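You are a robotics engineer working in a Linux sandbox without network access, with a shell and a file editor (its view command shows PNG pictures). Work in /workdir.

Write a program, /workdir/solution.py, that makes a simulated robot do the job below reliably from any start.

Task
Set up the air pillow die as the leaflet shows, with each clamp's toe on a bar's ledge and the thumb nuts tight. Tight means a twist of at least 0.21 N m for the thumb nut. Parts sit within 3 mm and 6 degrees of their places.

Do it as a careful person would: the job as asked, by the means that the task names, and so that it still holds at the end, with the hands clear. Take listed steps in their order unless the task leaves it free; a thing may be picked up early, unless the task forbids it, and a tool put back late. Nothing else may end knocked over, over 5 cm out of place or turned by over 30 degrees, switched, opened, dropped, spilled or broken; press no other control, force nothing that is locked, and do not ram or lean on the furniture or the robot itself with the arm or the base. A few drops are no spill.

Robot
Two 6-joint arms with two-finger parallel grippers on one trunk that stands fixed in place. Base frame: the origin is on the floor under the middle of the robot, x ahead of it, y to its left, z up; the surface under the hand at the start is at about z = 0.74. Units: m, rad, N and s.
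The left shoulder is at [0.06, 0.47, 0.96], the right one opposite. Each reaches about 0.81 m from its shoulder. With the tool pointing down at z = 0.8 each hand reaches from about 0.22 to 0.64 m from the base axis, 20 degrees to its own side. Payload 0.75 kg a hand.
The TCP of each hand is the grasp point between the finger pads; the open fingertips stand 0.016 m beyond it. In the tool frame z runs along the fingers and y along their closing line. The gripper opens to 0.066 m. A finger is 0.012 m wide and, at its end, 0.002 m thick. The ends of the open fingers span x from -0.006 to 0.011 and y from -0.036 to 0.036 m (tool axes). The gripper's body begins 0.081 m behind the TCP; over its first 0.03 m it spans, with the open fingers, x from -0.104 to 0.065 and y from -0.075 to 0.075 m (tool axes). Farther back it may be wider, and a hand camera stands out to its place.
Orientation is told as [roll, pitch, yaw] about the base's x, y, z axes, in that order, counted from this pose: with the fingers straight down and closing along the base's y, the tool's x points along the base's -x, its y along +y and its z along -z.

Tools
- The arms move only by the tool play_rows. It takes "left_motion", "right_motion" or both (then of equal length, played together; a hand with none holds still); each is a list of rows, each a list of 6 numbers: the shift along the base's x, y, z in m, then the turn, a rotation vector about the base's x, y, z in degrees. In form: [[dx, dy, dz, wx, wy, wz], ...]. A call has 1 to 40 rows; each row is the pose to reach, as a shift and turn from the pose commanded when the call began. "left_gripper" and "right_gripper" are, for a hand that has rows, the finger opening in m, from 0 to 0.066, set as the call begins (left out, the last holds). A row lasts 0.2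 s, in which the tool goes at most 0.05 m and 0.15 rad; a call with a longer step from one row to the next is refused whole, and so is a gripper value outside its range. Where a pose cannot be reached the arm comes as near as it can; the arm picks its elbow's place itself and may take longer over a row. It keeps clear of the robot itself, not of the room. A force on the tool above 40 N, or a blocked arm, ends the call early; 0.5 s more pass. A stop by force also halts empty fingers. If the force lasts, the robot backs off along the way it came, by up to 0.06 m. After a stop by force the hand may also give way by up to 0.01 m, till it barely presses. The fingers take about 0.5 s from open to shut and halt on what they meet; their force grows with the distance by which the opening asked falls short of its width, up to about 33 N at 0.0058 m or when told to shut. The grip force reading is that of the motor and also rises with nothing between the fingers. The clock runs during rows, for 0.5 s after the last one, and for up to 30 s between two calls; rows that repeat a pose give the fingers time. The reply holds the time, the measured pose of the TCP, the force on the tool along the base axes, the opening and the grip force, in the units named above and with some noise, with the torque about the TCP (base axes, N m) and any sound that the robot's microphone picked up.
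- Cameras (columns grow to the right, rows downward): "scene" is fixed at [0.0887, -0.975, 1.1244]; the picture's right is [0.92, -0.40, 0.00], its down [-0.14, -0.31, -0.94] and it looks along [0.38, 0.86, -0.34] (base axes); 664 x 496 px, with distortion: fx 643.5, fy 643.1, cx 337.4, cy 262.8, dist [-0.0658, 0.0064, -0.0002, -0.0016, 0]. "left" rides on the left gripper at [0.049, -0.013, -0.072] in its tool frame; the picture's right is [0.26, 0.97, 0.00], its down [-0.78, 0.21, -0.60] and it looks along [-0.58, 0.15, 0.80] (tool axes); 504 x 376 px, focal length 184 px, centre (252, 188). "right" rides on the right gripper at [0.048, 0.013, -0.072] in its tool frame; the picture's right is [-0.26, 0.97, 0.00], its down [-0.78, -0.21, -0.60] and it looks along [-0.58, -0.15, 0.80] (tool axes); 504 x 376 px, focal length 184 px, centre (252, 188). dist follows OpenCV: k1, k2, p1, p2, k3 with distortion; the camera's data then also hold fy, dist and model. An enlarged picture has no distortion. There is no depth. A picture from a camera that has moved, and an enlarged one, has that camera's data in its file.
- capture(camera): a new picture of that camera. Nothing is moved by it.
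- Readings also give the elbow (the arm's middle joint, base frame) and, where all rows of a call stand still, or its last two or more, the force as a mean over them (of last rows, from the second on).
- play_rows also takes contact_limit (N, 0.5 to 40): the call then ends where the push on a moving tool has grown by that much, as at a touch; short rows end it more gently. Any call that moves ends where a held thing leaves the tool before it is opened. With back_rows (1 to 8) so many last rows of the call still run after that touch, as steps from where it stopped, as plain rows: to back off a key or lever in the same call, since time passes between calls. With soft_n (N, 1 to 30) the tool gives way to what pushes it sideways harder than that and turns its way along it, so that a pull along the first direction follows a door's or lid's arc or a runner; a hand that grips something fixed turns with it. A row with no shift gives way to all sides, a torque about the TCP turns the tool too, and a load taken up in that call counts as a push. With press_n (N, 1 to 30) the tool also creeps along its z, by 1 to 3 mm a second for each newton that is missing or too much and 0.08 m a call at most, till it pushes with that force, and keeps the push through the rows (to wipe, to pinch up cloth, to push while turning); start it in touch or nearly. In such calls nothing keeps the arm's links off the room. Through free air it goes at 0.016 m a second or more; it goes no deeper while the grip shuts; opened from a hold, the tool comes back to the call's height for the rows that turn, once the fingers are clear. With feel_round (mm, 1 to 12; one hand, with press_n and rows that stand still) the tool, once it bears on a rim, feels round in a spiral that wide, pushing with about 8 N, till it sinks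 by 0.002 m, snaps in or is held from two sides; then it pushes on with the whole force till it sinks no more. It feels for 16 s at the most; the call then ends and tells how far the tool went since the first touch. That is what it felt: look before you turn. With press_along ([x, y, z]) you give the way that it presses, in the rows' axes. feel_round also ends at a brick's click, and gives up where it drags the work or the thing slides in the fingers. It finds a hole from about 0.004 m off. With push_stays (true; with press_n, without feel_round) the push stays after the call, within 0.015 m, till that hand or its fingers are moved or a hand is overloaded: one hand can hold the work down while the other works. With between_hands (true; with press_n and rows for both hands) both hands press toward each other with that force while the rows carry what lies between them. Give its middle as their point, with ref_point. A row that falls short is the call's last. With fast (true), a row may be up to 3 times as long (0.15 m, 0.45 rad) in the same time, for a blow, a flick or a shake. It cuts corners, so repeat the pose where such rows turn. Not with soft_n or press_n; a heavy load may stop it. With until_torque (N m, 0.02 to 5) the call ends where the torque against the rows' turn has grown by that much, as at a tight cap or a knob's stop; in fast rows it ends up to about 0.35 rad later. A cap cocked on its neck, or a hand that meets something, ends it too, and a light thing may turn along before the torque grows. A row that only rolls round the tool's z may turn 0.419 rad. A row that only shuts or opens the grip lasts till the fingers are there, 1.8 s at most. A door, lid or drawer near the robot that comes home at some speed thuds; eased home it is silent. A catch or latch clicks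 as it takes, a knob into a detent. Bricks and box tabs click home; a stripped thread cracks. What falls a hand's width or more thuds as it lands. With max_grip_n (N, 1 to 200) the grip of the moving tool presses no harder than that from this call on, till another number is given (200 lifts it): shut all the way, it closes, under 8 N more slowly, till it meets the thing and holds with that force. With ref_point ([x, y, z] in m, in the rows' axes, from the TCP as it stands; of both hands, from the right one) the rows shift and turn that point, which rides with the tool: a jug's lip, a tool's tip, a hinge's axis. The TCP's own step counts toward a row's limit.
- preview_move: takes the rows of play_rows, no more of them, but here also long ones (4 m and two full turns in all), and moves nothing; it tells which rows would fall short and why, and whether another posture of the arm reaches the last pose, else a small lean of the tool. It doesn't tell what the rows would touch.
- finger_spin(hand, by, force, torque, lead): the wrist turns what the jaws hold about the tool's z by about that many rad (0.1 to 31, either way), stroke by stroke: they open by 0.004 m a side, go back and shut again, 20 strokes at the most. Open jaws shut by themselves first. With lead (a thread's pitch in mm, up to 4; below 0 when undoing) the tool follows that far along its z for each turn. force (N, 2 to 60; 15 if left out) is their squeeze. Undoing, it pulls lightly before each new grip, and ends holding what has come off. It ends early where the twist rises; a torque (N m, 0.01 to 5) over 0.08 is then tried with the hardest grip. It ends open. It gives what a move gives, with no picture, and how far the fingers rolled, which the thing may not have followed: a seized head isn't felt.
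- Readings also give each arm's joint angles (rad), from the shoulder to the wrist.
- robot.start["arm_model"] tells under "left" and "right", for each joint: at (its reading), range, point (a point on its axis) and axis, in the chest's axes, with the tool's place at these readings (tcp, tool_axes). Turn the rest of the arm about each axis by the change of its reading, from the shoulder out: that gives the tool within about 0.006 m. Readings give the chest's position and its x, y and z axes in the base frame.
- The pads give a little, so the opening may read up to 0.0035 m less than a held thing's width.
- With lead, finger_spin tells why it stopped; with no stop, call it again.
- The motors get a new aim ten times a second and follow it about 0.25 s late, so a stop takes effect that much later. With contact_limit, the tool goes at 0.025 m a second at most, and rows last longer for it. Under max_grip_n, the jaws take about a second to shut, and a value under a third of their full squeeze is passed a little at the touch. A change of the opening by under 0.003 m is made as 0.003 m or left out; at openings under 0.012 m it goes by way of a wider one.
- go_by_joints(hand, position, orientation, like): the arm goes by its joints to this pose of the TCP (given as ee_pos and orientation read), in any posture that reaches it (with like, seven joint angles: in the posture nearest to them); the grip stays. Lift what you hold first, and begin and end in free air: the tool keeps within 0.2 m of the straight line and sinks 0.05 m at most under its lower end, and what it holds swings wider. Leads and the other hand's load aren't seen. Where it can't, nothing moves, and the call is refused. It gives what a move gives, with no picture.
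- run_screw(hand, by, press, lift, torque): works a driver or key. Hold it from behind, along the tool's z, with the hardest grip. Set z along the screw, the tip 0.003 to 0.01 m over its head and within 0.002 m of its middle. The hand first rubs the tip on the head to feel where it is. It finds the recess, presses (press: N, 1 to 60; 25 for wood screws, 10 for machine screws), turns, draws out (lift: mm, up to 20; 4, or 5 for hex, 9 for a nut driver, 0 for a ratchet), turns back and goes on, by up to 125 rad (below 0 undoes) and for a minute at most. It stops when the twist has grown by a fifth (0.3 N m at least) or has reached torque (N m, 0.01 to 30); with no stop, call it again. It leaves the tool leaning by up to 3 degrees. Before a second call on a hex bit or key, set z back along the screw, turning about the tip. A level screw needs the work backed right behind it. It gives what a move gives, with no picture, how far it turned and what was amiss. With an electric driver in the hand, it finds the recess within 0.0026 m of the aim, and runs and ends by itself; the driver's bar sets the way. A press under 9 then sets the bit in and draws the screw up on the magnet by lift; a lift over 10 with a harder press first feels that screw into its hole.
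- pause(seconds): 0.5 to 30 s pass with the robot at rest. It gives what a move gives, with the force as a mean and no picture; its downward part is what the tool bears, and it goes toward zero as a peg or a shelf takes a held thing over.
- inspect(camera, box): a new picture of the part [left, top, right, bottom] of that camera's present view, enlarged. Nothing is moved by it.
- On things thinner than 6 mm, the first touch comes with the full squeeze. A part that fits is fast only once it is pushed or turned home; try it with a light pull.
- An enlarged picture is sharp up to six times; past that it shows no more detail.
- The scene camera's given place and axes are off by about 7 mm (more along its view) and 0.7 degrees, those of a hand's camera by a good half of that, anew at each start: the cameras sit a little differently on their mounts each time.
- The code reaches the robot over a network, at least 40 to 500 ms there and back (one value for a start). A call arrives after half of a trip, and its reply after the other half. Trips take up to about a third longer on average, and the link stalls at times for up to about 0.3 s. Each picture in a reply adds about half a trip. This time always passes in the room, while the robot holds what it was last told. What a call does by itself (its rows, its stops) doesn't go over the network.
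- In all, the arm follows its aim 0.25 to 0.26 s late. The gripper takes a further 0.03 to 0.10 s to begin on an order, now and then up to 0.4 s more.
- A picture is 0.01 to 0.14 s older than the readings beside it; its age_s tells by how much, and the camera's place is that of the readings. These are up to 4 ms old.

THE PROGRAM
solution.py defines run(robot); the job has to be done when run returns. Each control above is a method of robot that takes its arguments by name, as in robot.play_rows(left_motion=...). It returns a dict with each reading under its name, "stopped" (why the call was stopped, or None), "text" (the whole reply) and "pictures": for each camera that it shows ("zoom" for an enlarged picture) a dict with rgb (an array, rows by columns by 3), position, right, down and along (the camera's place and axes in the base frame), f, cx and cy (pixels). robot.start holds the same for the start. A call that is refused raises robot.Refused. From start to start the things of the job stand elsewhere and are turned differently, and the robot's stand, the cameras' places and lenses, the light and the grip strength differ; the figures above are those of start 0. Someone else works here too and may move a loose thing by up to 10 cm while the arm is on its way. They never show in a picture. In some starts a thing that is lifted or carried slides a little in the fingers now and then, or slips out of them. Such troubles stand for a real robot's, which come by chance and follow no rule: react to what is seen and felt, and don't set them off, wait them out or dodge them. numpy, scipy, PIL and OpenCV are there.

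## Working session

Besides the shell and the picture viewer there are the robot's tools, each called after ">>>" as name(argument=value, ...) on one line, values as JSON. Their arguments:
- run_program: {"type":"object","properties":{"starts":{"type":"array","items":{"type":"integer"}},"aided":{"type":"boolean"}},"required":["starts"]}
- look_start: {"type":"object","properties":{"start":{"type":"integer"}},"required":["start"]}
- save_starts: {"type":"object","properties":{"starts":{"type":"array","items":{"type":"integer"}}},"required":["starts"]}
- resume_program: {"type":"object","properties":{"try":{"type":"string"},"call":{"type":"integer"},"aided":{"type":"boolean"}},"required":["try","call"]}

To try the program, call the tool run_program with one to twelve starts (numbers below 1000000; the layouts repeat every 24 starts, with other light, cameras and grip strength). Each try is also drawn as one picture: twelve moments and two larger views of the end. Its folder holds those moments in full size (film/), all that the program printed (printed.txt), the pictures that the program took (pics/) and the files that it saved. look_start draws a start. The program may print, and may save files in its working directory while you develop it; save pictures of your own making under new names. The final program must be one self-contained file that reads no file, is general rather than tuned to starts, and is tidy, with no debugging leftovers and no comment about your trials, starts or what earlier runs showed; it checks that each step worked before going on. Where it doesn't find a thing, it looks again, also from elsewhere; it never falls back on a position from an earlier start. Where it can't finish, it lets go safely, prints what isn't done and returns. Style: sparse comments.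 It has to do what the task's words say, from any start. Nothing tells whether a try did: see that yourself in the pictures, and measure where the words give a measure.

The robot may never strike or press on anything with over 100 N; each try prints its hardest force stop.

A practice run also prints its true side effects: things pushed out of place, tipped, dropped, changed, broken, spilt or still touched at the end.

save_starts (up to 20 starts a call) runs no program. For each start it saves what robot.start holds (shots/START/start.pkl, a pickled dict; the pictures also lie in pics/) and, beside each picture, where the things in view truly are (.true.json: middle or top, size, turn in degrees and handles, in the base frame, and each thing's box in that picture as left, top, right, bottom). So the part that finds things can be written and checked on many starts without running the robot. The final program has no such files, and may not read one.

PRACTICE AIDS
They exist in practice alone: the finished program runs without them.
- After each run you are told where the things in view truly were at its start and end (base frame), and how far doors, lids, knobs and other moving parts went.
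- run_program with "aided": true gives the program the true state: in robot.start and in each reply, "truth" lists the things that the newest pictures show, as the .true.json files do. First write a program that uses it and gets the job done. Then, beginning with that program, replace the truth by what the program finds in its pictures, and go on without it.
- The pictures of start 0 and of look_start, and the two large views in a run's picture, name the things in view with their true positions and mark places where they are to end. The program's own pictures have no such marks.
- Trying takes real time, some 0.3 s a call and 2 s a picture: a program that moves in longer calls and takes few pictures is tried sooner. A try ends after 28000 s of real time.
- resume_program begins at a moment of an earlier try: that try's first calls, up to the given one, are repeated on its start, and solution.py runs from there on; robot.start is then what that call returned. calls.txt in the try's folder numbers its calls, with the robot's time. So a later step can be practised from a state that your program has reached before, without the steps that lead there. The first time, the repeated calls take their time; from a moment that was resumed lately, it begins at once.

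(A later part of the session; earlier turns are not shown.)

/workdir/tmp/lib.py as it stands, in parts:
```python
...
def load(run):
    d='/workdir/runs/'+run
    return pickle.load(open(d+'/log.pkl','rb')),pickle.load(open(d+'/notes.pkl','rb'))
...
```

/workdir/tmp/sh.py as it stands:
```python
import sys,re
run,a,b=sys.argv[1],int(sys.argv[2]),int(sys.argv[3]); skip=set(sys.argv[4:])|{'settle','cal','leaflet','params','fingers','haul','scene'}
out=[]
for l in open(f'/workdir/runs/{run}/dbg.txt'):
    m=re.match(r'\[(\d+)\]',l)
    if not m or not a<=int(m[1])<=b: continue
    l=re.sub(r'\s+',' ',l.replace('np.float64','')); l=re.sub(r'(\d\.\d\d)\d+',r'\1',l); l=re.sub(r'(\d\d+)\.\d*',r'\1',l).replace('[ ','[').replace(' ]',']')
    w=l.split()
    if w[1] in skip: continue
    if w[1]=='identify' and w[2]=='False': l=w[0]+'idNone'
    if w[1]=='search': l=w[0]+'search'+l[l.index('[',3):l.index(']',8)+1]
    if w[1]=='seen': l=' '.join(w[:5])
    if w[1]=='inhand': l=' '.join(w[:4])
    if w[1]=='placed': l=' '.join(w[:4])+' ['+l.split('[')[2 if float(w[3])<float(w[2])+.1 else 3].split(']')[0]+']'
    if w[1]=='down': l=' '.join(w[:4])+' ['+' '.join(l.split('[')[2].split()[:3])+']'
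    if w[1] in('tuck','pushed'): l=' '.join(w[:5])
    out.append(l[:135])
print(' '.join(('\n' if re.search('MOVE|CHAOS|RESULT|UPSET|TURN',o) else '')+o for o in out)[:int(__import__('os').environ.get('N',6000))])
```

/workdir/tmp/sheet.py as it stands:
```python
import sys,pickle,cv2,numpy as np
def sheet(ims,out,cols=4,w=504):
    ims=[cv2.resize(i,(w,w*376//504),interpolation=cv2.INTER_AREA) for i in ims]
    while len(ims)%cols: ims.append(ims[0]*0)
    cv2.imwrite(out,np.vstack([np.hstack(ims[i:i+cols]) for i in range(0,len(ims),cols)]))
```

```bash
cd /workdir; awk -F'[][]' '$2>=903 && $2<=934' runs/032_start142/dbg.txt | cut -c1-260; cat tmp/t2.py; grep -n "ENTRY" src/plan.py | head; cat src/dev.py
```

```text
[905]   inhand 0.81 0.81 216 [-0.05 -0.01 -0.03 -0.86  1.    1.71] [-0.04 -0.02 -0.03 -1.35  0.88  6.32] 26.4
[913]    settle 7 [ 2.49  0.32  3.99  5.74 -9.77 -0.58]
[914] UPSET stopped in row 6 (right hand): the force on the tool passed its limit at 40 N (the readings are from after the stop); the commanded pose is now the measured one
[917]   inhand 0.79 0.79 216 [-0.91 -0.03  0.55 -1.52 -8.66 -2.68] [-0.92 -0.03  0.55 -1.69 -8.79 -7.11] 27.0
[917]  PUT True 1.63 [   0.      0.      5.2     0.      0.   1117.01]
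[920]   inhand 0.81 0.8 218 [-0.04 -0.    0.02 -0.44 -0.05  4.8 ] [-0.05 -0.    0.02 -0.5  -0.02 17.04] 27.0
[925]    settle 4 [-0.45 -0.26 -2.43 -2.71  3.58 -4.12]
[926]   down 0 0.5 [ 0.91  0.81  2.09  3.07 -7.95  1.36]
[927]   down 0 0.5 [ 2.22  1.28  1.99  7.56 -9.99 -3.11]
[933]   placed 0.11 0.12 242 [-1.23 -0.61  7.14 -7.06  9.41  0.01] [ -5.36  -1.38   9.71 -82.66  42.93  -0.  ] 0.67
from lib import *
L,N=load(sys.argv[1])
for i,(n,k,r) in enumerate(L):
    if isinstance(r,dict) and r.get('stopped'): print(i,r['stopped'])
for n in N:
    if n['tag']=='follow' and int(sys.argv[2])<=n['call']<=int(sys.argv[3]): print(n['call'],'goal-before',(n['goal']-n['before'])*1000,'miss',(n['q']-n['goal'])*1000,'edge',(n['edge']-n['goal'])*1000,n['q'][2].round(2))
5:ENTRY = {"ring": 0.007, "spot": 0.009, "corner": 0.006, "long": 0.032, "short": 0.032, "clamp": 0.016, "nut": 0.0057}
126:        seat = seat @ shift(z=ENTRY[kind] - 0.0005)


import pickle as _pk, time as _time, traceback as _tb
LOG = []
CAP = globals().get('CAP', 5000)


class Logged:
    def __init__(self, robot):
        self._r, self.Refused = robot, robot.Refused
        self.start = robot.start
        LOG.append(('start', {}, self._slim(robot.start, True)))

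    def _slim(self, r, keep=False):
        r = dict(r)
        if r.get('pictures') and not keep:
            r['pictures'] = {k: {**p, 'rgb': cv2.imencode('.png', p['rgb'], [16, 1])[1]} for k, p in r['pictures'].items()}
        return r

    def __getattr__(self, name):
        def call(**k):
            try:
                r = getattr(self._r, name)(**k)
            except self.Refused as e:
                LOG.append((name, k, str(e)))
                raise
            LOG.append((name, k, self._slim(r)))
            if r.get('time_s', 0) > CAP: raise TimeoutError
            return r
        return call


NOTES = []


TEXT = []


def dbg(*a):
    TEXT.append(' '.join(['[%d]' % (len(LOG) - 1)] + [str(np.round(x, 2)) if isinstance(x, (np.ndarray, float)) else str(x) for x in a]))


def keep(tag, **k):
    NOTES.append(dict(tag=tag, call=len(LOG) - 1, **{n: dict(vars(v)) if isinstance(v, Fit) else v for n, v in k.items()}))


_run = run


def run(robot):
    np.set_printoptions(precision=2, suppress=True, linewidth=200)
    t0 = _time.time()
    try:
        _run(Logged(robot))
    except Exception:
        print(_tb.format_exc()[-900:]); dbg(_tb.format_exc())
    finally:
        print('calls', len(LOG), 'real', round(_time.time() - t0), 'cpu', round(_time.process_time()))
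        if type(robot).__name__ != 'Replay':
            open('dbg.txt', 'w').write('\n'.join(TEXT) + '\n')
            _pk.dump(LOG, open('log.pkl', 'wb'))
            _pk.dump(NOTES, open('notes.pkl', 'wb'))
```

```bash
cd /workdir; awk -F'[][]' '$2>=1174 && $2<=1200' runs/032_start126/dbg.txt | cut -c1-260; ls runs/032_start126 | head; sed -n 1180,1190p runs/032_start126/calls.txt | cut -c1-400
```

```text
[1174]   closed 26.4 27.0
[1176]   inhand 0.72 0.71 162 [-0.82 -0.01  0.32  3.13  7.22  1.74] [-0.9  -0.02  0.4   3.61  8.62  3.43] 26.4
[1176]  PUT True 0.45 [ 0.  -0.   5.2  0.   0.   0. ]
[1179]   inhand 0.93 0.93 162 [ 0.01 -0.01  0.04 -0.75 -3.77  1.66] [ 0.   -0.02  0.06 -0.89 -3.71  0.25] 26.4
[1183]    settle 3 [-0.18  0.24 -1.36 -1.46 -1.89 -1.78]
[1184] UPSET stopped in row 4 (left hand): the force on the tool passed its limit at 40 N (the readings are from after the stop); the commanded pose is now the measured one
[1188]   inhand 0.23 0.87 179 [  0.62   0.6   -0.49  -8.07 102.95  11.59] [ -1.15  -0.22  -7.13 -12.95  13.16  -5.04] 26.1
[1188]  PUT True 0.45 [  0.    -0.     5.2    0.     0.   -34.91]
[1192]   inhand 0.88 0.88 168 [-0.14 -0.08 -0.   -5.41 12.52 12.08] [-0.16 -0.08  0.02 -5.79 12.82  5.64] 26.1
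[1200]    settle 7 [  0.31  -1.3  -13.57   3.16   1.47  -6.65]
calls.txt
dbg.txt
film
film.png
log.pkl
notes.pkl
pics
printed.txt
solution.py
1180 1669.7 s play_rows
1181 1670.8 s play_rows
1182 1672.0 s play_rows
1183 1673.2 s play_rows
1184 1674.4 s play_rows
1185 1676.4 s play_rows
1186 1677.4 s go_by_joints
1187 1679.2 s play_rows
1188 1679.2 s inspect
1189 1682.3 s play_rows
1190 1683.5 s play_rows
```

```bash
cd /workdir/tmp; cat lib.py; cat > t3.py <<'EOF'
from lib import *
L,N=load(sys.argv[1])
np.set_printoptions(precision=1,suppress=True,linewidth=220)
for i in range(int(sys.argv[2]),int(sys.argv[3])+1):
    n,k,r=L[i]
    if not isinstance(r,dict): print(i,n,r); continue
    h='left' if ('left_motion' in k or k.get('hand')=='left' or k.get('camera')=='left') else 'right'
    if n in('inspect','capture'): print(i,n); continue
    rows=k.get(h+'_motion')
    print(i,n,h[0],len(rows) if rows else '', 'last',np.array(rows[-1][:3])*1000 if rows else '','pos',np.array(r[h+'_ee_pos'])*1000,'F',np.array(r[h+'_force']),'T',np.round(r[h+'_wrist_torque'],2).tolist(),'op',round(r[h+'_opening']*1000,1),'STOP' if r['stopped'] else '')
EOF
python t3.py 032_start142 900 932; python t3.py 032_start126 1176 1204
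```

```text
import pickle,cv2,sys,time,json,glob
sys.path.insert(0,'/workdir/tmp')
def keep(*a,**k): pass
def dbg(*a): print(*a)
for f in open('/workdir/src/ORDER').read().split(): exec(compile(open('/workdir/src/'+f+'.py').read(),f,'exec'))
from sheet import sheet
np.set_printoptions(precision=2,suppress=True,linewidth=200)
def draw(pic,items,scale=1,label=None,gamma=.75):
    im=cv2.resize((255*(pic.rgb[:,:,::-1]/255)**gamma).astype('u1'),None,fx=scale,fy=scale,interpolation=cv2.INTER_CUBIC)
    for k,(mesh,t) in enumerate(items):
        o=Outline(pic,mesh,t,[x for j,x in enumerate(items) if j!=k],gap=3/scale)
        if len(o.pts):
            for u,v in (o.image(pic,t)[0]+.5)*scale-.5:
                im[int(round(v)),int(round(u))]=[(0,0,255),(255,255,0),(255,0,255),(0,255,0)][k%4]
    if label is not None: cv2.putText(im,str(label),(5,20),0,.6,(0,255,255),2)
    return im
def load(run):
    d='/workdir/runs/'+run
    return pickle.load(open(d+'/log.pkl','rb')),pickle.load(open(d+'/notes.pkl','rb'))
def shot(L,call):
    p=dict(list(L[call][2]['pictures'].values())[0]); 
    if p['rgb'].ndim<3: p['rgb']=cv2.imdecode(p['rgb'],1)
    return p
def opening(L,call,hand):
    return next(L[k][2][hand+'_opening'] for k in range(call,-1,-1) if isinstance(L[k][2],dict) and hand+'_opening' in L[k][2])
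900 play_rows r 1 last [0. 0. 0.] pos [ 398.2 -368.7  758.9] F [ 1.9 -0.5 -0.3] T [0.07, 0.19, 0.13] op 26.4 
901 play_rows r 9 last [-0.4 -0.7 59.1] pos [ 398.9 -369.1  818.2] F [ 3.2 -0.2 -0.9] T [0.08, 0.13, 0.07] op 26.4 
902 inspect
903 play_rows r 13 last [218.5 317.8  15.9] pos [616.4 -51.8 819.9] F [ 1.8  1.2 -0.6] T [-0.08, 0.01, 0.01] op 26.4 
904 capture
905 inspect
906 play_rows r 5 last [  0.6   0.2 -22.4] pos [616.7 -52.4 796.8] F [ 7.3  4.1 -1.2] T [-0.15, 0.13, 0.1] op 26.4 
907 play_rows r 3 last [-0.1 -0.  -0.1] pos [614.1 -53.5 792.4] F [-3.6 -2.  -2. ] T [0.03, -0.17, -0.06] op 26.4 
908 play_rows r 4 last [0.3 0.  0.5] pos [616.1 -54.3 793. ] F [ 9.2  5.  -3.9] T [0.09, -0.05, -0.04] op 26.4 
909 play_rows r 4 last [0.  0.1 0.4] pos [615.9 -54.7 793. ] F [-0.2  0.  -2.2] T [0.02, -0.14, -0.06] op 26.4 
910 play_rows r 4 last [0.2 0.2 0.4] pos [615.3 -54.1 794.1] F [-7.9 -3.9 -1.1] T [-0.01, -0.21, -0.03] op 26.4 
911 play_rows r 3 last [-0.1  0.2 -0.1] pos [617.6 -52.5 797.5] F [ 6.1  4.6 -2.5] T [0.02, -0.18, -0.1] op 26.4 
912 play_rows r 3 last [-0.1 -0.   0.1] pos [614.9 -53.4 794.1] F [ 2.4  2.1 -1.8] T [-0.14, 0.1, 0.17] op 26.4 
913 play_rows r 3 last [ 0.4 -0.3  0.2] pos [619.1 -53.5 800.2] F [ 6.6  2.9 -0.7] T [0.04, 0.06, -0.01] op 26.4 
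914 play_rows r 7 last [ 0.2 -0.2 -9.4] pos [616.8 -53.2 788.8] F [-3.1 -1.7 -0.3] T [0.14, 0.09, -0.01] op 27.0 STOP
915 play_rows r 7 last [-0.6 -0.5 30.2] pos [615.4 -54.3 810.7] F [15.1  7.8 -3.8] T [-0.1, 0.09, 0.11] op 27.0 
916 go_by_joints r  last  pos [613.7 -54.1 815. ] F [ 2.7  1.9 -7. ] T [0.1, -0.15, -0.08] op 27.0 
917 inspect
918 play_rows r 3 last [  0.6   0.4 -10.4] pos [618.9 -52.7 821.8] F [ 4.4  2.6 -0.3] T [-0.09, 0.12, 0.11] op 27.0 
919 capture
920 inspect
921 play_rows r 6 last [  0.4   0.2 -23.2] pos [618.8 -53.7 796.6] F [12.1  6.4 -1.5] T [-0.02, 0.17, 0.1] op 27.0 
922 play_rows r 3 last [-0.1 -0.1 -0.1] pos [615.5 -53.2 790.4] F [15.5  8.8 -4.5] T [-0.1, 0.14, 0.15] op 26.7 
923 play_rows r 4 last [0.  0.3 0.4] pos [614.7 -54.4 791.2] F [ 5.8  3.4 -2.9] T [-0.03, 0.06, 0.02] op 26.7 
924 play_rows r 4 last [ 0.1 -0.2 -0.2] pos [617.3 -51.7 800.2] F [-8.4 -5.2  0.2] T [0.06, 0.06, -0.01] op 26.7 
925 play_rows r 3 last [-0.2  0.1 -0.6] pos [616.7 -53.2 793.3] F [-4.8 -2.6 -2.2] T [-0.03, -0.2, -0.09] op 26.7 
926 play_rows r 5 last [ 0.3  0.1 -8.7] pos [618.  -52.1 790.8] F [-8.  -5.  -0.3] T [0.04, -0.13, -0.1] op 26.7 
927 play_rows r 5 last [ 0.1 -0.2 -3. ] pos [619.3 -51.6 790.7] F [-11.4  -6.5   1.1] T [0.14, -0.13, -0.11] op 26.7 
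928 play_rows r 10 last [-3.2  6.8  7.7] pos [615.2 -48.  794.2] F [-5.6 -3.5  0.1] T [-0.1, -0.02, -0.01] op 26.7 
929 play_rows r 1 last [0. 0. 0.] pos [615.1 -47.6 794.3] F [-1.9 -2.6  1.2] T [-0.23, 0.07, -0.11] op 34.8 
930 play_rows r 7 last [-0.4 -1.8 32.3] pos [615.6 -47.7 823.7] F [ 7.   6.5 -1.9] T [0.05, -0.04, 0.1] op 34.8 
931 play_rows r 1 last [0. 0. 0.] pos [615.5 -47.8 823.8] F [10.4 10.5 -3.2] T [0.06, -0.03, 0.03] op 65.8 
932 capture
1176 inspect
1177 play_rows l 22 last [171.7 229.1  -0.2] pos [521.4 234.4 821. ] F [ 8.5 -4.8 -1.1] T [0.16, 0.14, 0.01] op 26.4 
1178 capture
1179 inspect
1180 play_rows l 5 last [  0.4  -0.4 -22.4] pos [519.3 235.  797.2] F [-1.1  0.1 -1.8] T [0.16, 0.17, 0.02] op 26.4 
1181 play_rows l 3 last [0.3 0.2 0.3] pos [521.9 233.6 799.2] F [ 7.3 -4.5 -0.9] T [0.08, 0.17, 0.03] op 26.4 
1182 play_rows l 3 last [-0.2 -0.1 -0.2] pos [519.3 234.7 796.6] F [ 3.9 -2.3 -2.8] T [-0.03, 0.09, 0.01] op 26.4 
1183 play_rows l 3 last [ 0.2 -0.2  0.3] pos [520.7 234.2 798.1] F [ 4.4 -2.1 -2.1] T [-0.05, -0.03, -0.01] op 26.4 
1184 play_rows l 5 last [ 0.3 -0.  -8.8] pos [520.9 232.8 792.7] F [-3.6  1.3 -0.6] T [-0.12, -0.21, -0.02] op 26.7 STOP
1185 play_rows l 7 last [-0.7  0.4 29.3] pos [520.7 234.3 799.7] F [ 26.7 -15.6 -18.5] T [0.13, 0.08, 0.08] op 26.1 
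1186 go_by_joints l  last  pos [521.1 234.4 800. ] F [ 4.7 -1.7 -0.3] T [0.05, 0.36, 0.1] op 26.1 STOP
1187 play_rows l 6 last [ 0.4  1.4 -9.8] pos [521.1 234.5 799.9] F [-4.7  2.9  7.5] T [0.16, 0.02, -0.03] op 26.1 
1188 inspect
1189 play_rows l 7 last [-0.1  0.1  7.9] pos [521.1 234.4 800.1] F [-9.1  5.2 -1.3] T [-0.22, -0.39, -0.02] op 26.1 
1190 play_rows l 3 last [0.1 0.2 0.7] pos [521.1 234.3 799.9] F [ 9.3 -6.2  4.7] T [0.15, 0.28, 0.03] op 26.1 
1191 capture
1192 inspect
1193 play_rows l 4 last [  0.8  -0.6 -21.7] pos [521.8 233.1 794.2] F [-16.    7.3  19.6] T [-0.1, -0.06, -0.03] op 26.7 
1194 play_rows l 5 last [ 0.1 -0.1  0.5] pos [521.7 233.1 794. ] F [-15.2   7.5  17.2] T [-0.25, -0.13, -0.02] op 26.4 
1195 play_rows l 5 last [-0.1  0.1  0.5] pos [521.8 233.  793.9] F [-15.5   8.2  17.1] T [-0.24, -0.13, -0.06] op 26.4 
1196 play_rows l 5 last [-0.4  0.2 -0.1] pos [521.8 233.  793.7] F [-16.1   7.   18.4] T [-0.2, -0.08, -0.04] op 26.4 
1197 play_rows l 5 last [-0.4  0.1 -0.2] pos [521.6 233.2 793.7] F [-15.3   7.7  17.5] T [-0.23, -0.13, -0.04] op 26.4 
1198 play_rows l 5 last [-0.4  0.1 -0.2] pos [521.6 233.2 793.5] F [-16.2   7.4  18.1] T [-0.15, -0.05, -0.03] op 26.4 
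1199 play_rows l 5 last [-0.3  0.3 -0.2] pos [521.6 233.2 793.3] F [-14.7   7.3  16.7] T [-0.19, -0.22, -0.01] op 26.4 
1200 play_rows l 5 last [-0.3  0.2 -0.2] pos [521.5 233.2 793.2] F [-12.9   5.9  15.9] T [-0.18, -0.24, -0.07] op 26.4 
1201 play_rows l 4 last [ 0.1 -0.  -9. ] pos [521.5 233.  792.2] F [-16.8   7.2  24.7] T [0.03, 0.23, 0.04] op 26.4 
1202 play_rows l 20 last [ 0.6 -4.5 -9.9] pos [523.4 226.4 782.6] F [-18.5   8.4  27.1] T [-0.05, 0.16, 0.18] op 26.1 
1203 play_rows l 20 last [-2.6  3.4 10.2] pos [517.6 220.2 774. ] F [ 6.3 -2.7  3.7] T [0.11, -0.05, 0.62] op 33.9 STOP
1204 play_rows l 8 last [-1.5  0.9 54.5] pos [518.2 222.9 777.7] F [ 5.3 -1.1  5.9] T [0.16, 0.03, 0.5] op 31.3 STOP
```

```bash
cd /workdir; N=9000 python tmp/sh.py 032_start142 1600 3000 step grip search identify
```

```text
[1729] UPSET stopped in row 3 (left hand): the force on the tool passed its limit at 47 N (the readings are from after the stop); the c 
[1864] UPSET stopped in row 3 (left hand): the force on the tool passed its limit at 40 N (the readings are from after the stop); the c [1947] sized nut False [-0.48 131 22] [-0.01 -0. 1.] 0 0.82 [(68, 0, [-0.0, -0.0, 1.0]), (-31, 1, [0.0, 0.0, 1.0]), (-32, 1, [-1.0, -0. 
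[1947] MOVE nut ('left', True, (1.2), 18, 0.02, -36) [-0.48 131 22] [0. 132 10] 3739  [1950] seen 0.67 186 0.34 [1954] seen 0.62 224 0.2 [2036] gone nut [153 1.59 -8.77] 0.04  
[2183] UPSET stopped in row 15 (left hand): the force on the tool passed its limit at 40 N (the readings are from after the stop); the  [2272] sized nut False [-107 103 24] [-0.68 0.31 0.67] 0 0.07 [(-44, 0, [-0.7, 0.3, 0.7]), (-66, 0, [1.0, 0.1, -0.3])]  [2443] sized nut True [152 2.78 -9.3] [-0. -0. -1.] 0 0.53 [(47, 1, [-0.0, -0.0, -1.0]), (46, 0, [-0.0, -0.0, -1.0]), (-13, 1, [0.0, -0 [2452] sized nut False [-0.29 131 22] [-0.01 0. 1.] 0 0.82 [(68, 0, [-0.0, 0.0, 1.0]), (22, 0, [-0.0, -0.0, -1.0]), (-28, 1, [0.0, 0.0, 
[2452] MOVE nut ('left', True, (1.2), 18, 0.02, -42) [-0.29 131 22] [0. 132 10] 4913  [2455] seen 0.76 185 0.45 [2459] seen 0.75 235 0.5 [2462] closed 26 27  [2464] inhand 0.83 0.83 [2464] PUT True 0.76 [0. -0. 5.2 0. 0. -1221]  [2467] inhand 0.79 0.79 [2473] down 0 0.5 [-0.43 -0.22 0.32] [2479] placed 0.88 0.88 [-0.67 -0.44 4.94 -1.62 0.42 -0.02] 
[2479] TURN left 1.79 18 20 286 122 0.94 4957  [2482] height 0.66 196 4.94 [0.03 0.11 4.39 8.38 -0.37 0.05]  [2494] Traceback (most recent call last): 
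```

```bash
cd /workdir; N=9000 python tmp/sh.py 032_start133 470 720 step grip search
```

```text
[472] seen 0.73 269 0.93 [476] closed 12 12  [478] inhand 0.76 0.75 [478] PUT True 1.07 [0. 0. 0. 0. 0. 0.]  [481] inhand 0.8 0.8 [489] down 0 6.0 [0.82 -0.91 -0.02] [489] along -1.27  [490] along 0.02  [495] placed 0.69 0.69 [0.09 -0.28 0.09 2.68 -0.65 9.17] 
[495] MOVE long ('left', True, (19), 43, 0.01, 0) [62 2.45 10] [60 0. -6.] 678  [498] seen 0.74 210 0.52 [501] slid long 0.54 0.69 [-0.13 -4.22 -0.98 -8.04 23 -3.57]  [501] seen 0.69 114 0.17 [505] identify ('long', False) [57 -0.01 10] [0.1 0. -0.99] 179 1.33  [514] sized long True [60 7.71 13] [-0. 0. 1.] 1 0.59 [(80, 1, [-0.0, 0.0, 1.0]), (51, 0, [-0.0, -0.0, 1.0]), (-20, 0, [-0.0, 0.0, -1.0 
[514] MOVE long ('left', True, (17), 43, 0.01, 0) [60 7.71 13] [60 0. -6.] 704  [517] slid long 0.53 0.61 [0.39 1.55 0.03 1.53 -10 4.36]  [517] seen 0.61 216 0.5 [520] identify ('long', True) [62 6.51 15] [0.01 0. 1.] -0.05 1.32  [529] sized long True [61 -2.45 13] [-0. -0. 1.] 0 0.72 [(118, 1, [-0.0, -0.0, 1.0]), (-9, 0, [-0.0, 0.0, 1.0]), (-15, 0, [-0.5, -0.0,  
[529] MOVE long ('left', True, (19), 43, 0.01, 0) [61 -2.45 13] [60 0. -6.] 727  [532] slid long 0.39 0.63 [0.34 9.78 0.14 2.39 -12 0.95]  [532] seen 0.63 240 0.55 [535] identify ('long', False) [61 6.16 25] [-0.01 0.04 1.] 0.22 1.34  [536]idNone [545] sized long True [61 -2.02 13] [0. 0. 1.] 1 0.73 [(129, 1, [0.0, 0.0, 1.0]), (4, 0, [0.0, 0.0, 1.0]), (-30, 0, [-0.1, -0.0, -1.0]) 
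[545] MOVE long ('left', True, (18), 43, 0.01, 0) [61 -2.02 13] [60 0. -6.] 750  [548] seen 0.64 199 0.53 [551] identify ('long', False) [62 0.32 13] [0. 0. 1.] -0.17 1.43  [560] sized long True [61 -2.61 13] [0. 0. 1.] 1 0.74 [(139, 1, [0.0, 0.0, 1.0]), (110, 0, [0.0, 0.0, 1.0]), (8, 0, [0.6, 0.0, -0.8]),  
[560] MOVE long ('left', True, (19), 43, 0.01, 0) [61 -2.61 13] [60 0. -6.] 773  [563] slid long 0.48 0.65 [0.2 3.76 -0.09 1.01 -7.62 3.63]  [563] seen 0.65 244 0.56 
[563] MOVE long ('left', True, (18), 43, 0.01, 0) [63 2.42 13] [60 0. -6.] 779  [566] seen 0.69 226 0.54 [568] slid long 0.49 0.58 [0.54 -3.6 -1.05 -7.42 -1.56 -4.68]  [568] seen 0.58 126 0.17 [572] identify ('long', False) [63 -1.8 9.19] [0. -0. 1.] -0.15 1.45  [581] sized long True [61 -2.5 13] [-0. 0. 1.] 1 0.75 [(132, 1, [-0.0, 0.0, 1.0]), (122, 0, [0.0, -0.1, 1.0]), (16, 0, [0.0, 0.0, 1.0]) 
[581] MOVE long ('left', True, (19), 43, 0.01, 0) [61 -2.5 13] [60 0. -6.] 802  [584] slid long 0.41 0.53 [0.38 10 -0.42 -0.78 -9.62 0.39]  [584] seen 0.53 237 0.55 [587] identify ('long', False) [63 -1.55 9.95] [0. 0. 1.] -0.13 1.47  [596] sized long True [61 -2.97 13] [-0. 0. 1.] 1 0.71 [(119, 1, [-0.0, 0.0, 1.0]), (113, 0, [0.0, 0.0, 1.0]), (26, 0, [-0.2, -0.0, -1. 
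[596] MOVE long ('left', True, (19), 43, 0.01, 0) [61 -2.97 13] [60 0. -6.] 825  [599] slid long 0.41 0.57 [0.35 10 -0.31 1.13 -8.38 2.88]  [599] seen 0.57 202 0.54 [602] identify ('long', False) [59 -2.67 19] [-0.11 0.01 -0.99] 179 1.37  [603]idNone [612] sized long True [60 8.72 14] [0. 0. 1.] 2 0.62 [(106, 1, [0.0, 0.0, 1.0]), (-8, 0, [-0.6, -0.2, -0.8]), (-9, 0, [-0.0, 0.0, 1.0]) 
[612] MOVE long ('left', True, (17), 43, 0.01, 0) [60 8.72 14] [60 0. -6.] 848  [615] slid long 0.59 0.65 [0.12 -2.14 -0.16 0.27 -4.86 -2.17]  [615] seen 0.65 205 0.51 [618] identify ('long', False) [57 -1.7 10] [0.1 0. -1.] 180 1.33  [627] sized long True [61 -2.82 13] [-0. 0. 1.] 3 0.69 [(119, 1, [-0.0, 0.0, 1.0]), (115, 0, [0.0, 0.0, 1.0]), (-5, 0, [-0.1, -0.0, -1. 
[627] MOVE long ('left', True, (19), 43, 0.01, 0) [61 -2.82 13] [60 0. -6.] 872  [630] slid long 0.44 0.6 [0.34 7.88 -0.09 3.8 -10 2.09]  [630] seen 0.6 247 0.57 [633] identify ('long', True) [62 7.13 15] [0.01 0. 1.] -0.18 1.33  [642] sized long True [61 -2.16 13] [0.01 0. 1.] 0 0.69 [(107, 1, [0.0, 0.0, 1.0]), (49, 0, [-0.1, -0.0, 1.0]), (-34, 0, [-0.3, 0.0, 1. 
[642] MOVE long ('left', True, (18), 43, 0.01, 0) [61 -2.16 13] [60 0. -6.] 895  [645] slid long 0.54 0.72 [0.16 7.22 -0.21 1.21 -4.74 0.84]  [645] seen 0.72 242 0.54 
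[645] MOVE long ('left', True, (18), 43, 0.01, 0) [62 2.11 13] [60 0. -6.] 900  [648] seen 0.71 230 0.53 [651] seen 0.52 127 0.18 [655] identify ('long', False) [63 -0.76 10] [0. 0. 1.] -0.11 1.41  [664] sized long False [65 1.34 7.4] [0.02 -0. 1.] 0 0.75 [(107, 0, [0.0, -0.0, 1.0]), (107, 1, [0.0, 0.0, 1.0]), (-8, 0, [-0.9, -0.0,  
[664] MOVE long None None [60 0. -6.] 924  [666] gone nut [86 -271 -8.98] 0.19  [667]idNone [670] placed 0.91 0.85 [0.35 -1.55 -0.02 1.45 -2.91 -3.07] [674] identify ('nut', True) [86 -271 -8.92] [0. -0. 1.] -0.0 1.82  [683] sized nut True [86 -271 -8.85] [-0. -0. 1.] 0 0.88 [(82, 1, [-0.0, -0.0, 1.0]), (77, 0, [-0.0, -0.0, 1.0]), (26, 0, [-0.0, -0.0,  
[683] MOVE long ('left', True, (1.6), 31, 0.01, 0) [-139 336 -0.16] [-60 0. -6.] 950  [687] seen 0.86 405 0.9 [691] seen 0.67 322 0.93 [696] closed 11 12  [698] inhand 0.67 0.69 [698] PUT True 0.48 [0. 0. 0. 0. 0. 0.]  [701] inhand 0.6 0.61 [710] across -1 [1.18 1.32] 0.62 0.32 [1.52 -0.78 -1.59]  [711] lower [0.05 -0.87 -0.37]  [712] lower [-0.57 -1.83 -2.02]  [713] lower [-1.28 -1.9 -1.24]  [714] inhand 0.66 0.68 [714] dip -1 [-1.29 56 20 -1.2 -61 21] [-0.04 0.05 0.23 0.72 -1.21 1.86] 
```

```bash
cd /workdir; N=5000 python tmp/sh.py 032_start133 385 470 step grip search; cd tmp; python t3.py 032_start142 1726 1731;  python t3.py 032_start142 1861 1866; python t3.py 032_start142 2180 2185; awk -F'[][]' '($2>=1722 && $2<=1732)||($2>=1858 && $2<=1866)||($2>=2178 && $2<=2186)' ../runs/032_start142/dbg.txt | cut -c1-150
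```

```text
[385] inhand 0.77 0.76 [385] dip 1 [4.93 60 20 4.42 -57 19] [-0.16 0.15 0.23 3.05 1.36 -3.15]  [389] down 0 6.0 [1.94 -1.32 2.5] [390] down 0 6.0 [1.77 -1.45 2.46] [395] tuck [1.99 -1.19 2.42 [401] tuck [0.65 -0.04 2.15 [405] tuck [-0.74 1.14 0.4 [410] placed 0.73 0.73 [-0.14 2.51 0.35 5.2 -0.76 9.09] [415] placed 0.76 0.78 [0.33 0.88 0.43 -4.22 -2.5 38] [415] slid corner 0.76 0.86 [-0.12 2.11 0.55 3.64 1.15 68]  [421]idNone [422] placed 0.87 0.88 [0.51 0.27 0.67 0.86 -0.6 3.98] 
[422] MOVE corner ('left', True, (2.0), 25, 0.01, 0) [48 83 10] [51 81 -6.] 585  [426] seen 0.71 254 0.87 [429] seen 0.78 224 0.91 [433] closed 12 12  [435] inhand 0.75 0.75 [435] PUT True 0.34 [0. 0. 0. 0. 0. 0.]  [438] inhand 0.76 0.73 [447] down 0 6.0 [4.46 1.6 7.] [448] down 0 6.0 [5.06 0.58 6.27] [451] inhand 0.59 0.73 [453] inhand 0.76 0.76 [453] PUT False 2.3 (array([-171, 32, -16]), array([0., 0., 1.]))  [456] inhand 0.82 0.82 [466] placed 0.89 0.9 [0.19 -0.96 0.03 -2.99 0.71 -0.01] 
[466] MOVE corner ('left', True, (3.0), 18, 0.01, 0) [-172 32 0.] [51 81 -6.] 642  [469] seen 0.79 299 0.84
1726 play_rows r 14 last [-383.5 -104.4  160.6] pos [ 329.7 -419.8  998.7] F [ 1.3 -0.3 -1.4] T [0.12, -0.16, 0.03] op 65.8 
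1727 play_rows l 15 last [ 422.3   45.5 -157.2] pos [752.5 467.3 851.3] F [-33.9  -2.6   6.1] T [-0.03, -0.12, 0.04] op 65.8 
1728 capture
1729 play_rows l 13 last [-401.2   54.7  -23.4] pos [721.4 482.  830.5] F [-5.2 -0.8 -2.8] T [0.05, -0.12, 0.04] op 65.8 STOP
1730 play_rows l 1 last [0. 0. 0.] pos [723.3 478.9 834.4] F [-0.4 -1.  -0.7] T [0.02, -0.14, 0.04] op 65.8 
1731 play_rows l 6 last [ 1.5 -3.3 14. ] pos [724.3 479.4 843.1] F [20.2  0.4 -2.1] T [0.01, 0.17, -0.03] op 65.8 
1861 play_rows r 27 last [-376.4 -147.7  137.3] pos [ 329.8 -420.4  999.6] F [-0.1  0.5 -1. ] T [-0.1, 0.05, 0.0] op 65.8 
1862 play_rows l 18 last [ 426.6   76.3 -136.5] pos [755.4 494.9 857.8] F [-18.9   0.4   1.5] T [0.02, -0.09, -0.01] op 65.8 
1863 capture
1864 play_rows l 18 last [-426.6  -76.   135.7] pos [734.3 488.7 824.7] F [-0.7 -0.2 -0.6] T [-0.09, 0.17, 0.01] op 65.8 STOP
1865 play_rows l 1 last [0. 0. 0.] pos [734.8 491.  824.9] F [ 3.   0.1 -1.1] T [-0.06, 0.2, 0.07] op 65.8 
1866 play_rows l 5 last [ 0.2  2.3 10.2] pos [737.8 492.5 843.1] F [-7.7  0.2  1. ] T [0.07, -0.09, -0.01] op 65.8 
2180 play_rows r 22 last [ 47.5 -26.2   6.5] pos [ 707.8 -314.   819.5] F [ 3.8  1.1 -1.5] T [-0.06, 0.17, 0.03] op 65.8 
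2181 capture
2182 play_rows r 14 last [-383.9 -104.7  159. ] pos [ 328.8 -418.8 1001.6] F [-2.2 -0.3 -1.3] T [-0.04, -0.21, 0.02] op 65.8 
2183 play_rows l 15 last [ 422.2   45.8 -156.9] pos [754.7 466.5 862.2] F [-4.5 -1.  -2.1] T [-0.01, 0.09, -0.01] op 65.8 STOP
2184 play_rows l 1 last [0. 0. 0.] pos [752.5 466.8 853.2] F [22.4  0.8 -2.5] T [0.01, 0.2, -0.01] op 65.8 
2185 play_rows l 5 last [-2.2  0.2  0.9] pos [751.  466.6 862.7] F [ 1.  -0.6 -1.6] T [0.08, 0.05, 0.03] op 65.8 
[1722] search left [210. 500. -16.] 0 167 ['nut']
[1722] search left [290. 460. -16.] 0 166 ['nut']
[1725] search right [ 210. -260.  -16.] 0 157 ['nut']
[1728] search left [250. 500. -16.] 0 149 ['nut']
[1729] UPSET stopped in row 3 (left hand): the force on the tool passed its limit at 47 N (the readings are from after the stop); the commanded pose i
[1858] search right [ 180.14 -404.5    -6.  ] 2 64 ['nut']
[1860] search right [ 263.12 -215.61   -6.  ] 1 62 ['nut']
[1863] search left [290. 580. -16.] 0 60 ['nut']
[1864] UPSET stopped in row 3 (left hand): the force on the tool passed its limit at 40 N (the readings are from after the stop); the commanded pose i
[2179] search right [ 170. -220.  -16.] 0 179 ['nut']
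[2179] search right [290. 420. -16.] 0 178 ['nut']
[2179] search right [250. 460. -16.] 0 177 ['nut']
[2179] search right [290. 460. -16.] 0 176 ['nut']
[2181] search right [ 210. -260.  -16.] 0 167 ['nut']
[2183] UPSET stopped in row 15 (left hand): the force on the tool passed its limit at 40 N (the readings are from after the stop); the commanded pose 
```

```bash
cd /workdir; sed -n 1,150p src/see.py
```

```text
def silhouette(pic, mesh, t, mask=None, scale=1.0):
    mask = np.zeros(np.round(pic.size[::-1] * scale).astype(int), np.uint8) if mask is None else mask
    cam = apply(t, mesh.verts)
    if cam[:, 2].max() > 0.01:
        cam[:, 2] = np.maximum(cam[:, 2], 0.003)
        uv = np.round(((pic.project(cam) + 0.5) * scale - 0.5) * 8).astype(np.int32)
        for k in np.flatnonzero(((inv(t)[:3, 3] - mesh.anchors) * mesh.normals).sum(1) > 0):
            cv2.fillPoly(mask, [uv[list(mesh.faces[k])]], 1, shift=3)
    return mask


def grown(mask, pixels):
    return cv2.distanceTransform((mask == 0).astype(np.uint8), cv2.DIST_L2, 5) < int(pixels) + 0.5


def on_level(pic, cam, uv, z):
    """Where the rays of pixels meet a level plane; rays that do not go down end far away."""
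    rays = pic.rays(uv) @ cam[:3, :3].T
    return cam[:3, 3] + rays * (cam[2, 3] - z) / np.maximum(-rays[..., 2:], 1e-3)


def zoom_box(pic, uv, margin=1.35):
    low, high = uv.min(0), uv.max(0)
    size = pic.size * np.clip(((high - low + 8) * margin / pic.size).max(), 0.2, 1)
    corner = np.clip((low + high - size) / 2, 0, pic.size - size)
    return np.round(np.r_[corner, corner + size])


class View:
    """A hand camera's picture, split into brass, steel, bare table and the plate's top."""

    def __init__(self, bench, arm, box=None):
        self.bench, self.arm, self.pic = bench, arm, arm.picture(box)

    @property
    def cam(self):
        return self.arm.camera(self.arm.q)

    def others(self, skip=None):
        eye = inv(self.cam)
        out = [(p.mesh, eye @ p.pose) for p in self.bench.parts if p is not skip]
        held = self.arm.held
        return out + ([(held.mesh, self.arm.tool @ inv(self.arm.grasp))] if held not in (None, skip) else [])

    def split(self):
        pic, eye = self.pic, inv(self.cam)
        r, g, b = np.moveaxis(pic.tone, -1, 0)
        self.ground = on_level(pic, self.cam, np.indices(pic.size).T, TABLE)
        self.open = (pic.hidden == 0) & self.bench.on_table(self.ground, -0.03)
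        if self.bench.leaflet is not None:
            self.open &= ~grown(silhouette(pic, MESH["leaflet"], eye @ self.bench.leaflet), pic.f / 70)
        self.plate_mask = grown(silhouette(pic, MESH["slab"], eye), pic.f / 110)
        self.bare = self.open & ~self.plate_mask & self.bench.on_table(self.ground, 0.006)
        self.brass = (b + 4 < 0.62 * (np.minimum(r, g) + 4)) & (r > 0.8 * g) & self.open
        green = (g - (r + b) / 2) / (g + 60)
        table, window = (self.bare & ~self.brass & (green > 0.08)).astype(np.float32), (int(pic.f / 2.5),) * 2
        dark = g * cv2.blur(table, window) < 0.58 * cv2.blur(g * table, window)
        self.steel = ((green < 0.07) | dark) & self.bare & ~grown(self.brass, pic.f / 80) | self.on_plate()
        return self

    def on_plate(self):
        """Where the plate's plain top is darker than all round, or enclosed by edges."""
        pic, grey = self.pic, self.pic.tone.mean(2)
        xy = on_level(pic, self.cam, np.indices(pic.size).T, 0)[..., :2]
        marks = (norm(np.abs(xy) - [0.11, 0.14]) < 0.007) | (np.abs(xy - [-0.108, 0.076]) < [0.006, 0.04]).all(-1)
        self.top = self.open & (np.abs(xy) < [0.123, 0.153]).all(-1) & ~in_groove(xy) & ~marks
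        self.top &= ~grown(silhouette(pic, MESH["fittings"], inv(self.cam)) | self.brass, pic.f / 100)
        millimetre = pic.f / max(self.cam[2, 3], 0.1) / 1000
        window = np.ones((int(40 * millimetre) | 1,) * 2)
        bright = cv2.dilate(cv2.blur(grey, (5, 5)) * self.top, window)
        bright = cv2.erode(np.where(self.top, bright, 255).astype(np.float32), window)
        busy = (grey < 0.65 * bright) | (cv2.morphologyEx(grey, cv2.MORPH_GRADIENT, np.ones((3, 3))) > 0.17 * bright)
        return self.top & ~grown(~grown(busy & self.top, 5 * millimetre), 5 * millimetre + 1)

    def mask(self, kind):
        """The pixels that have a kind's colour, and those where that can be told."""
        return (self.brass, self.open) if kind in BRASS else (self.steel, self.bare | self.top)

    def coloured(self, part, where):
        """How much of a part's silhouette has its colour, as far as that can be told."""
        colour, told = self.split().mask(part.kind)
        seen = (silhouette(self.pic, part.mesh, inv(self.cam) @ where) > 0) & told
        for mesh, t in self.others(part):
            seen &= silhouette(self.pic, mesh, t) == 0
        return (colour[seen].sum() + 200) / (seen.sum() + 200)

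    def slide(self, part, fit, spread):
        """A bar or a corner looks much the same when slid along itself, so try that too."""
        others = [self.fit(part, fit.t @ t, spread, 0.0025) for t in SLIDES.get(part.kind, [])]
        other = max([f for f in others if f.count > 0.75 * fit.count], key=lambda f: f.score, default=fit)
        if other.score > fit.score + 0.03: dbg("  slid", part.kind, fit.score, other.score, apart(other.t, fit.t) * 1000)  #DBG
        return other if other.score > fit.score + 0.03 and strides(other.t, fit.t, 0.001, 1) > 1 else fit

    def fit(self, part, where, spread, reach=0.004):
        """A part's pose from its edges; the spread (or covariance) is about the world's axes."""
        t = inv(self.cam) @ where
        axes = np.kron(np.eye(2), where[:3, :3])
        px = max(reach * self.pic.f / max(apply(t, part.mesh.centre)[2], 0.05), 3)
        cover = spread if np.ndim(spread) == 2 else np.diag(np.square(spread))
        others = self.others(part) + [(MESH["slab"], inv(self.cam) @ shift(z=-0.0012))]
        fit = fit_edges([self.pic], part.mesh, t, axes.T @ cover @ axes, others,
                        reach=[r for r in (px, px / 2, px / 4) if r > 3] + [3], gap=5)
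        fit.t = self.cam @ fit.t
        return fit


def closeup(bench, arm, mesh, where):
    uv = arm.frame.project(apply(inv(arm.camera(arm.q)) @ where, mesh.verts))
    return View(bench, arm, zoom_box(arm.frame, np.clip(uv, 0, arm.frame.size)))


def freedom(part, slack=1.0):
    """How far a loose part's pose may be off, along and about the world's axes."""
    if not part.flat:
        return np.array([0.008, 0.008, 0.008, 0.25, 0.25, 0.25]) * slack
    return [0.01, 0.01, 0.0004, 0.004, 0.004, 0.001 if part.kind in ROUND and abs(part.pose[2, 2]) > 0.99 else 0.2]


def guesses(view, kind, turns, blob, free, count):
    """Those of a part's resting poses whose silhouettes, slid about, cover a blob best."""
    pic, cam, mesh, scale = view.pic, view.cam, MESH[kind], 0.25
    small = [cv2.resize(m.astype(np.float32), None, fx=scale, fy=scale, interpolation=cv2.INTER_AREA) for m in (blob, free)]
    wide = [np.pad(m, 16) for m in small]
    middle = np.argwhere(blob).mean(0)[::-1]
    floor, out = float(view.bench.level(on_level(pic, cam, middle, 0.008))), []

    def placed(turn, uv):
        return shift(*on_level(pic, cam, uv, floor + apply(turn, mesh.centre)[2])[:2], floor) @ turn

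    for turn in turns:
        shape = silhouette(pic, mesh, inv(cam) @ placed(turn, middle), scale=scale).astype(np.float32)
        if shape.sum() > 0.3 * small[0].sum():
            inside, outside = (cv2.matchTemplate(m, shape, cv2.TM_CCORR) for m in wide)
            cover = inside / (small[0].sum() + 1.5 * outside)
            v, u = np.unravel_index(cover.argmax(), cover.shape)
            out.append((cover.max(), kind, placed(turn, middle + (np.array([u, v]) - 16) / scale)))
    return sorted(out, key=lambda g: -g[0])[:count]


def candidates(view, kinds, blob, free):
    """Parts that might make a blob. Those of a mislaid kind may lie any way up, or lean on something."""
    flat, leaning = [], []
    for kind in kinds:
        mislaid = kind in view.bench.mislaid
        for rest in RESTS[kind][:None if mislaid else 1]:
            yaws = np.arange(1 if kind in ROUND and abs(rest[2, 2]) > 0.99 else 30) * PI / 15
            flat += guesses(view, kind, rz(yaws) @ rest, blob, free, 4)
        if mislaid:
```

```bash
cd /workdir; cat tmp/zz.py; python tmp/zz.py 032_start133 498 501 514 517 && cp tmp/a.png tmp/b.png; python tmp/zz.py 032_start142 1397 1400 1499 2455
```

```text
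exec(open('/workdir/tmp/lib.py').read())
ims=[]; D={}
for a in sys.argv[1:]:
    if '_' in a: L,N=D.setdefault(a,None) or load(a); r=a.split('start')[1]; continue
    raw=a.endswith('r'); c=int(a.rstrip('r'))
    items=[(MESH[n['kind']],n['t']) for n in N if n['call']==c and n['tag']=='fit'][-1:]
    ims.append(draw(Picture(shot(L,c)),[] if raw else items,1,f'{r}:{c}'))
sheet(ims,'tmp/a.png',cols=4 if len(ims)<13 else 6,w=504 if len(ims)<13 else 336)
```

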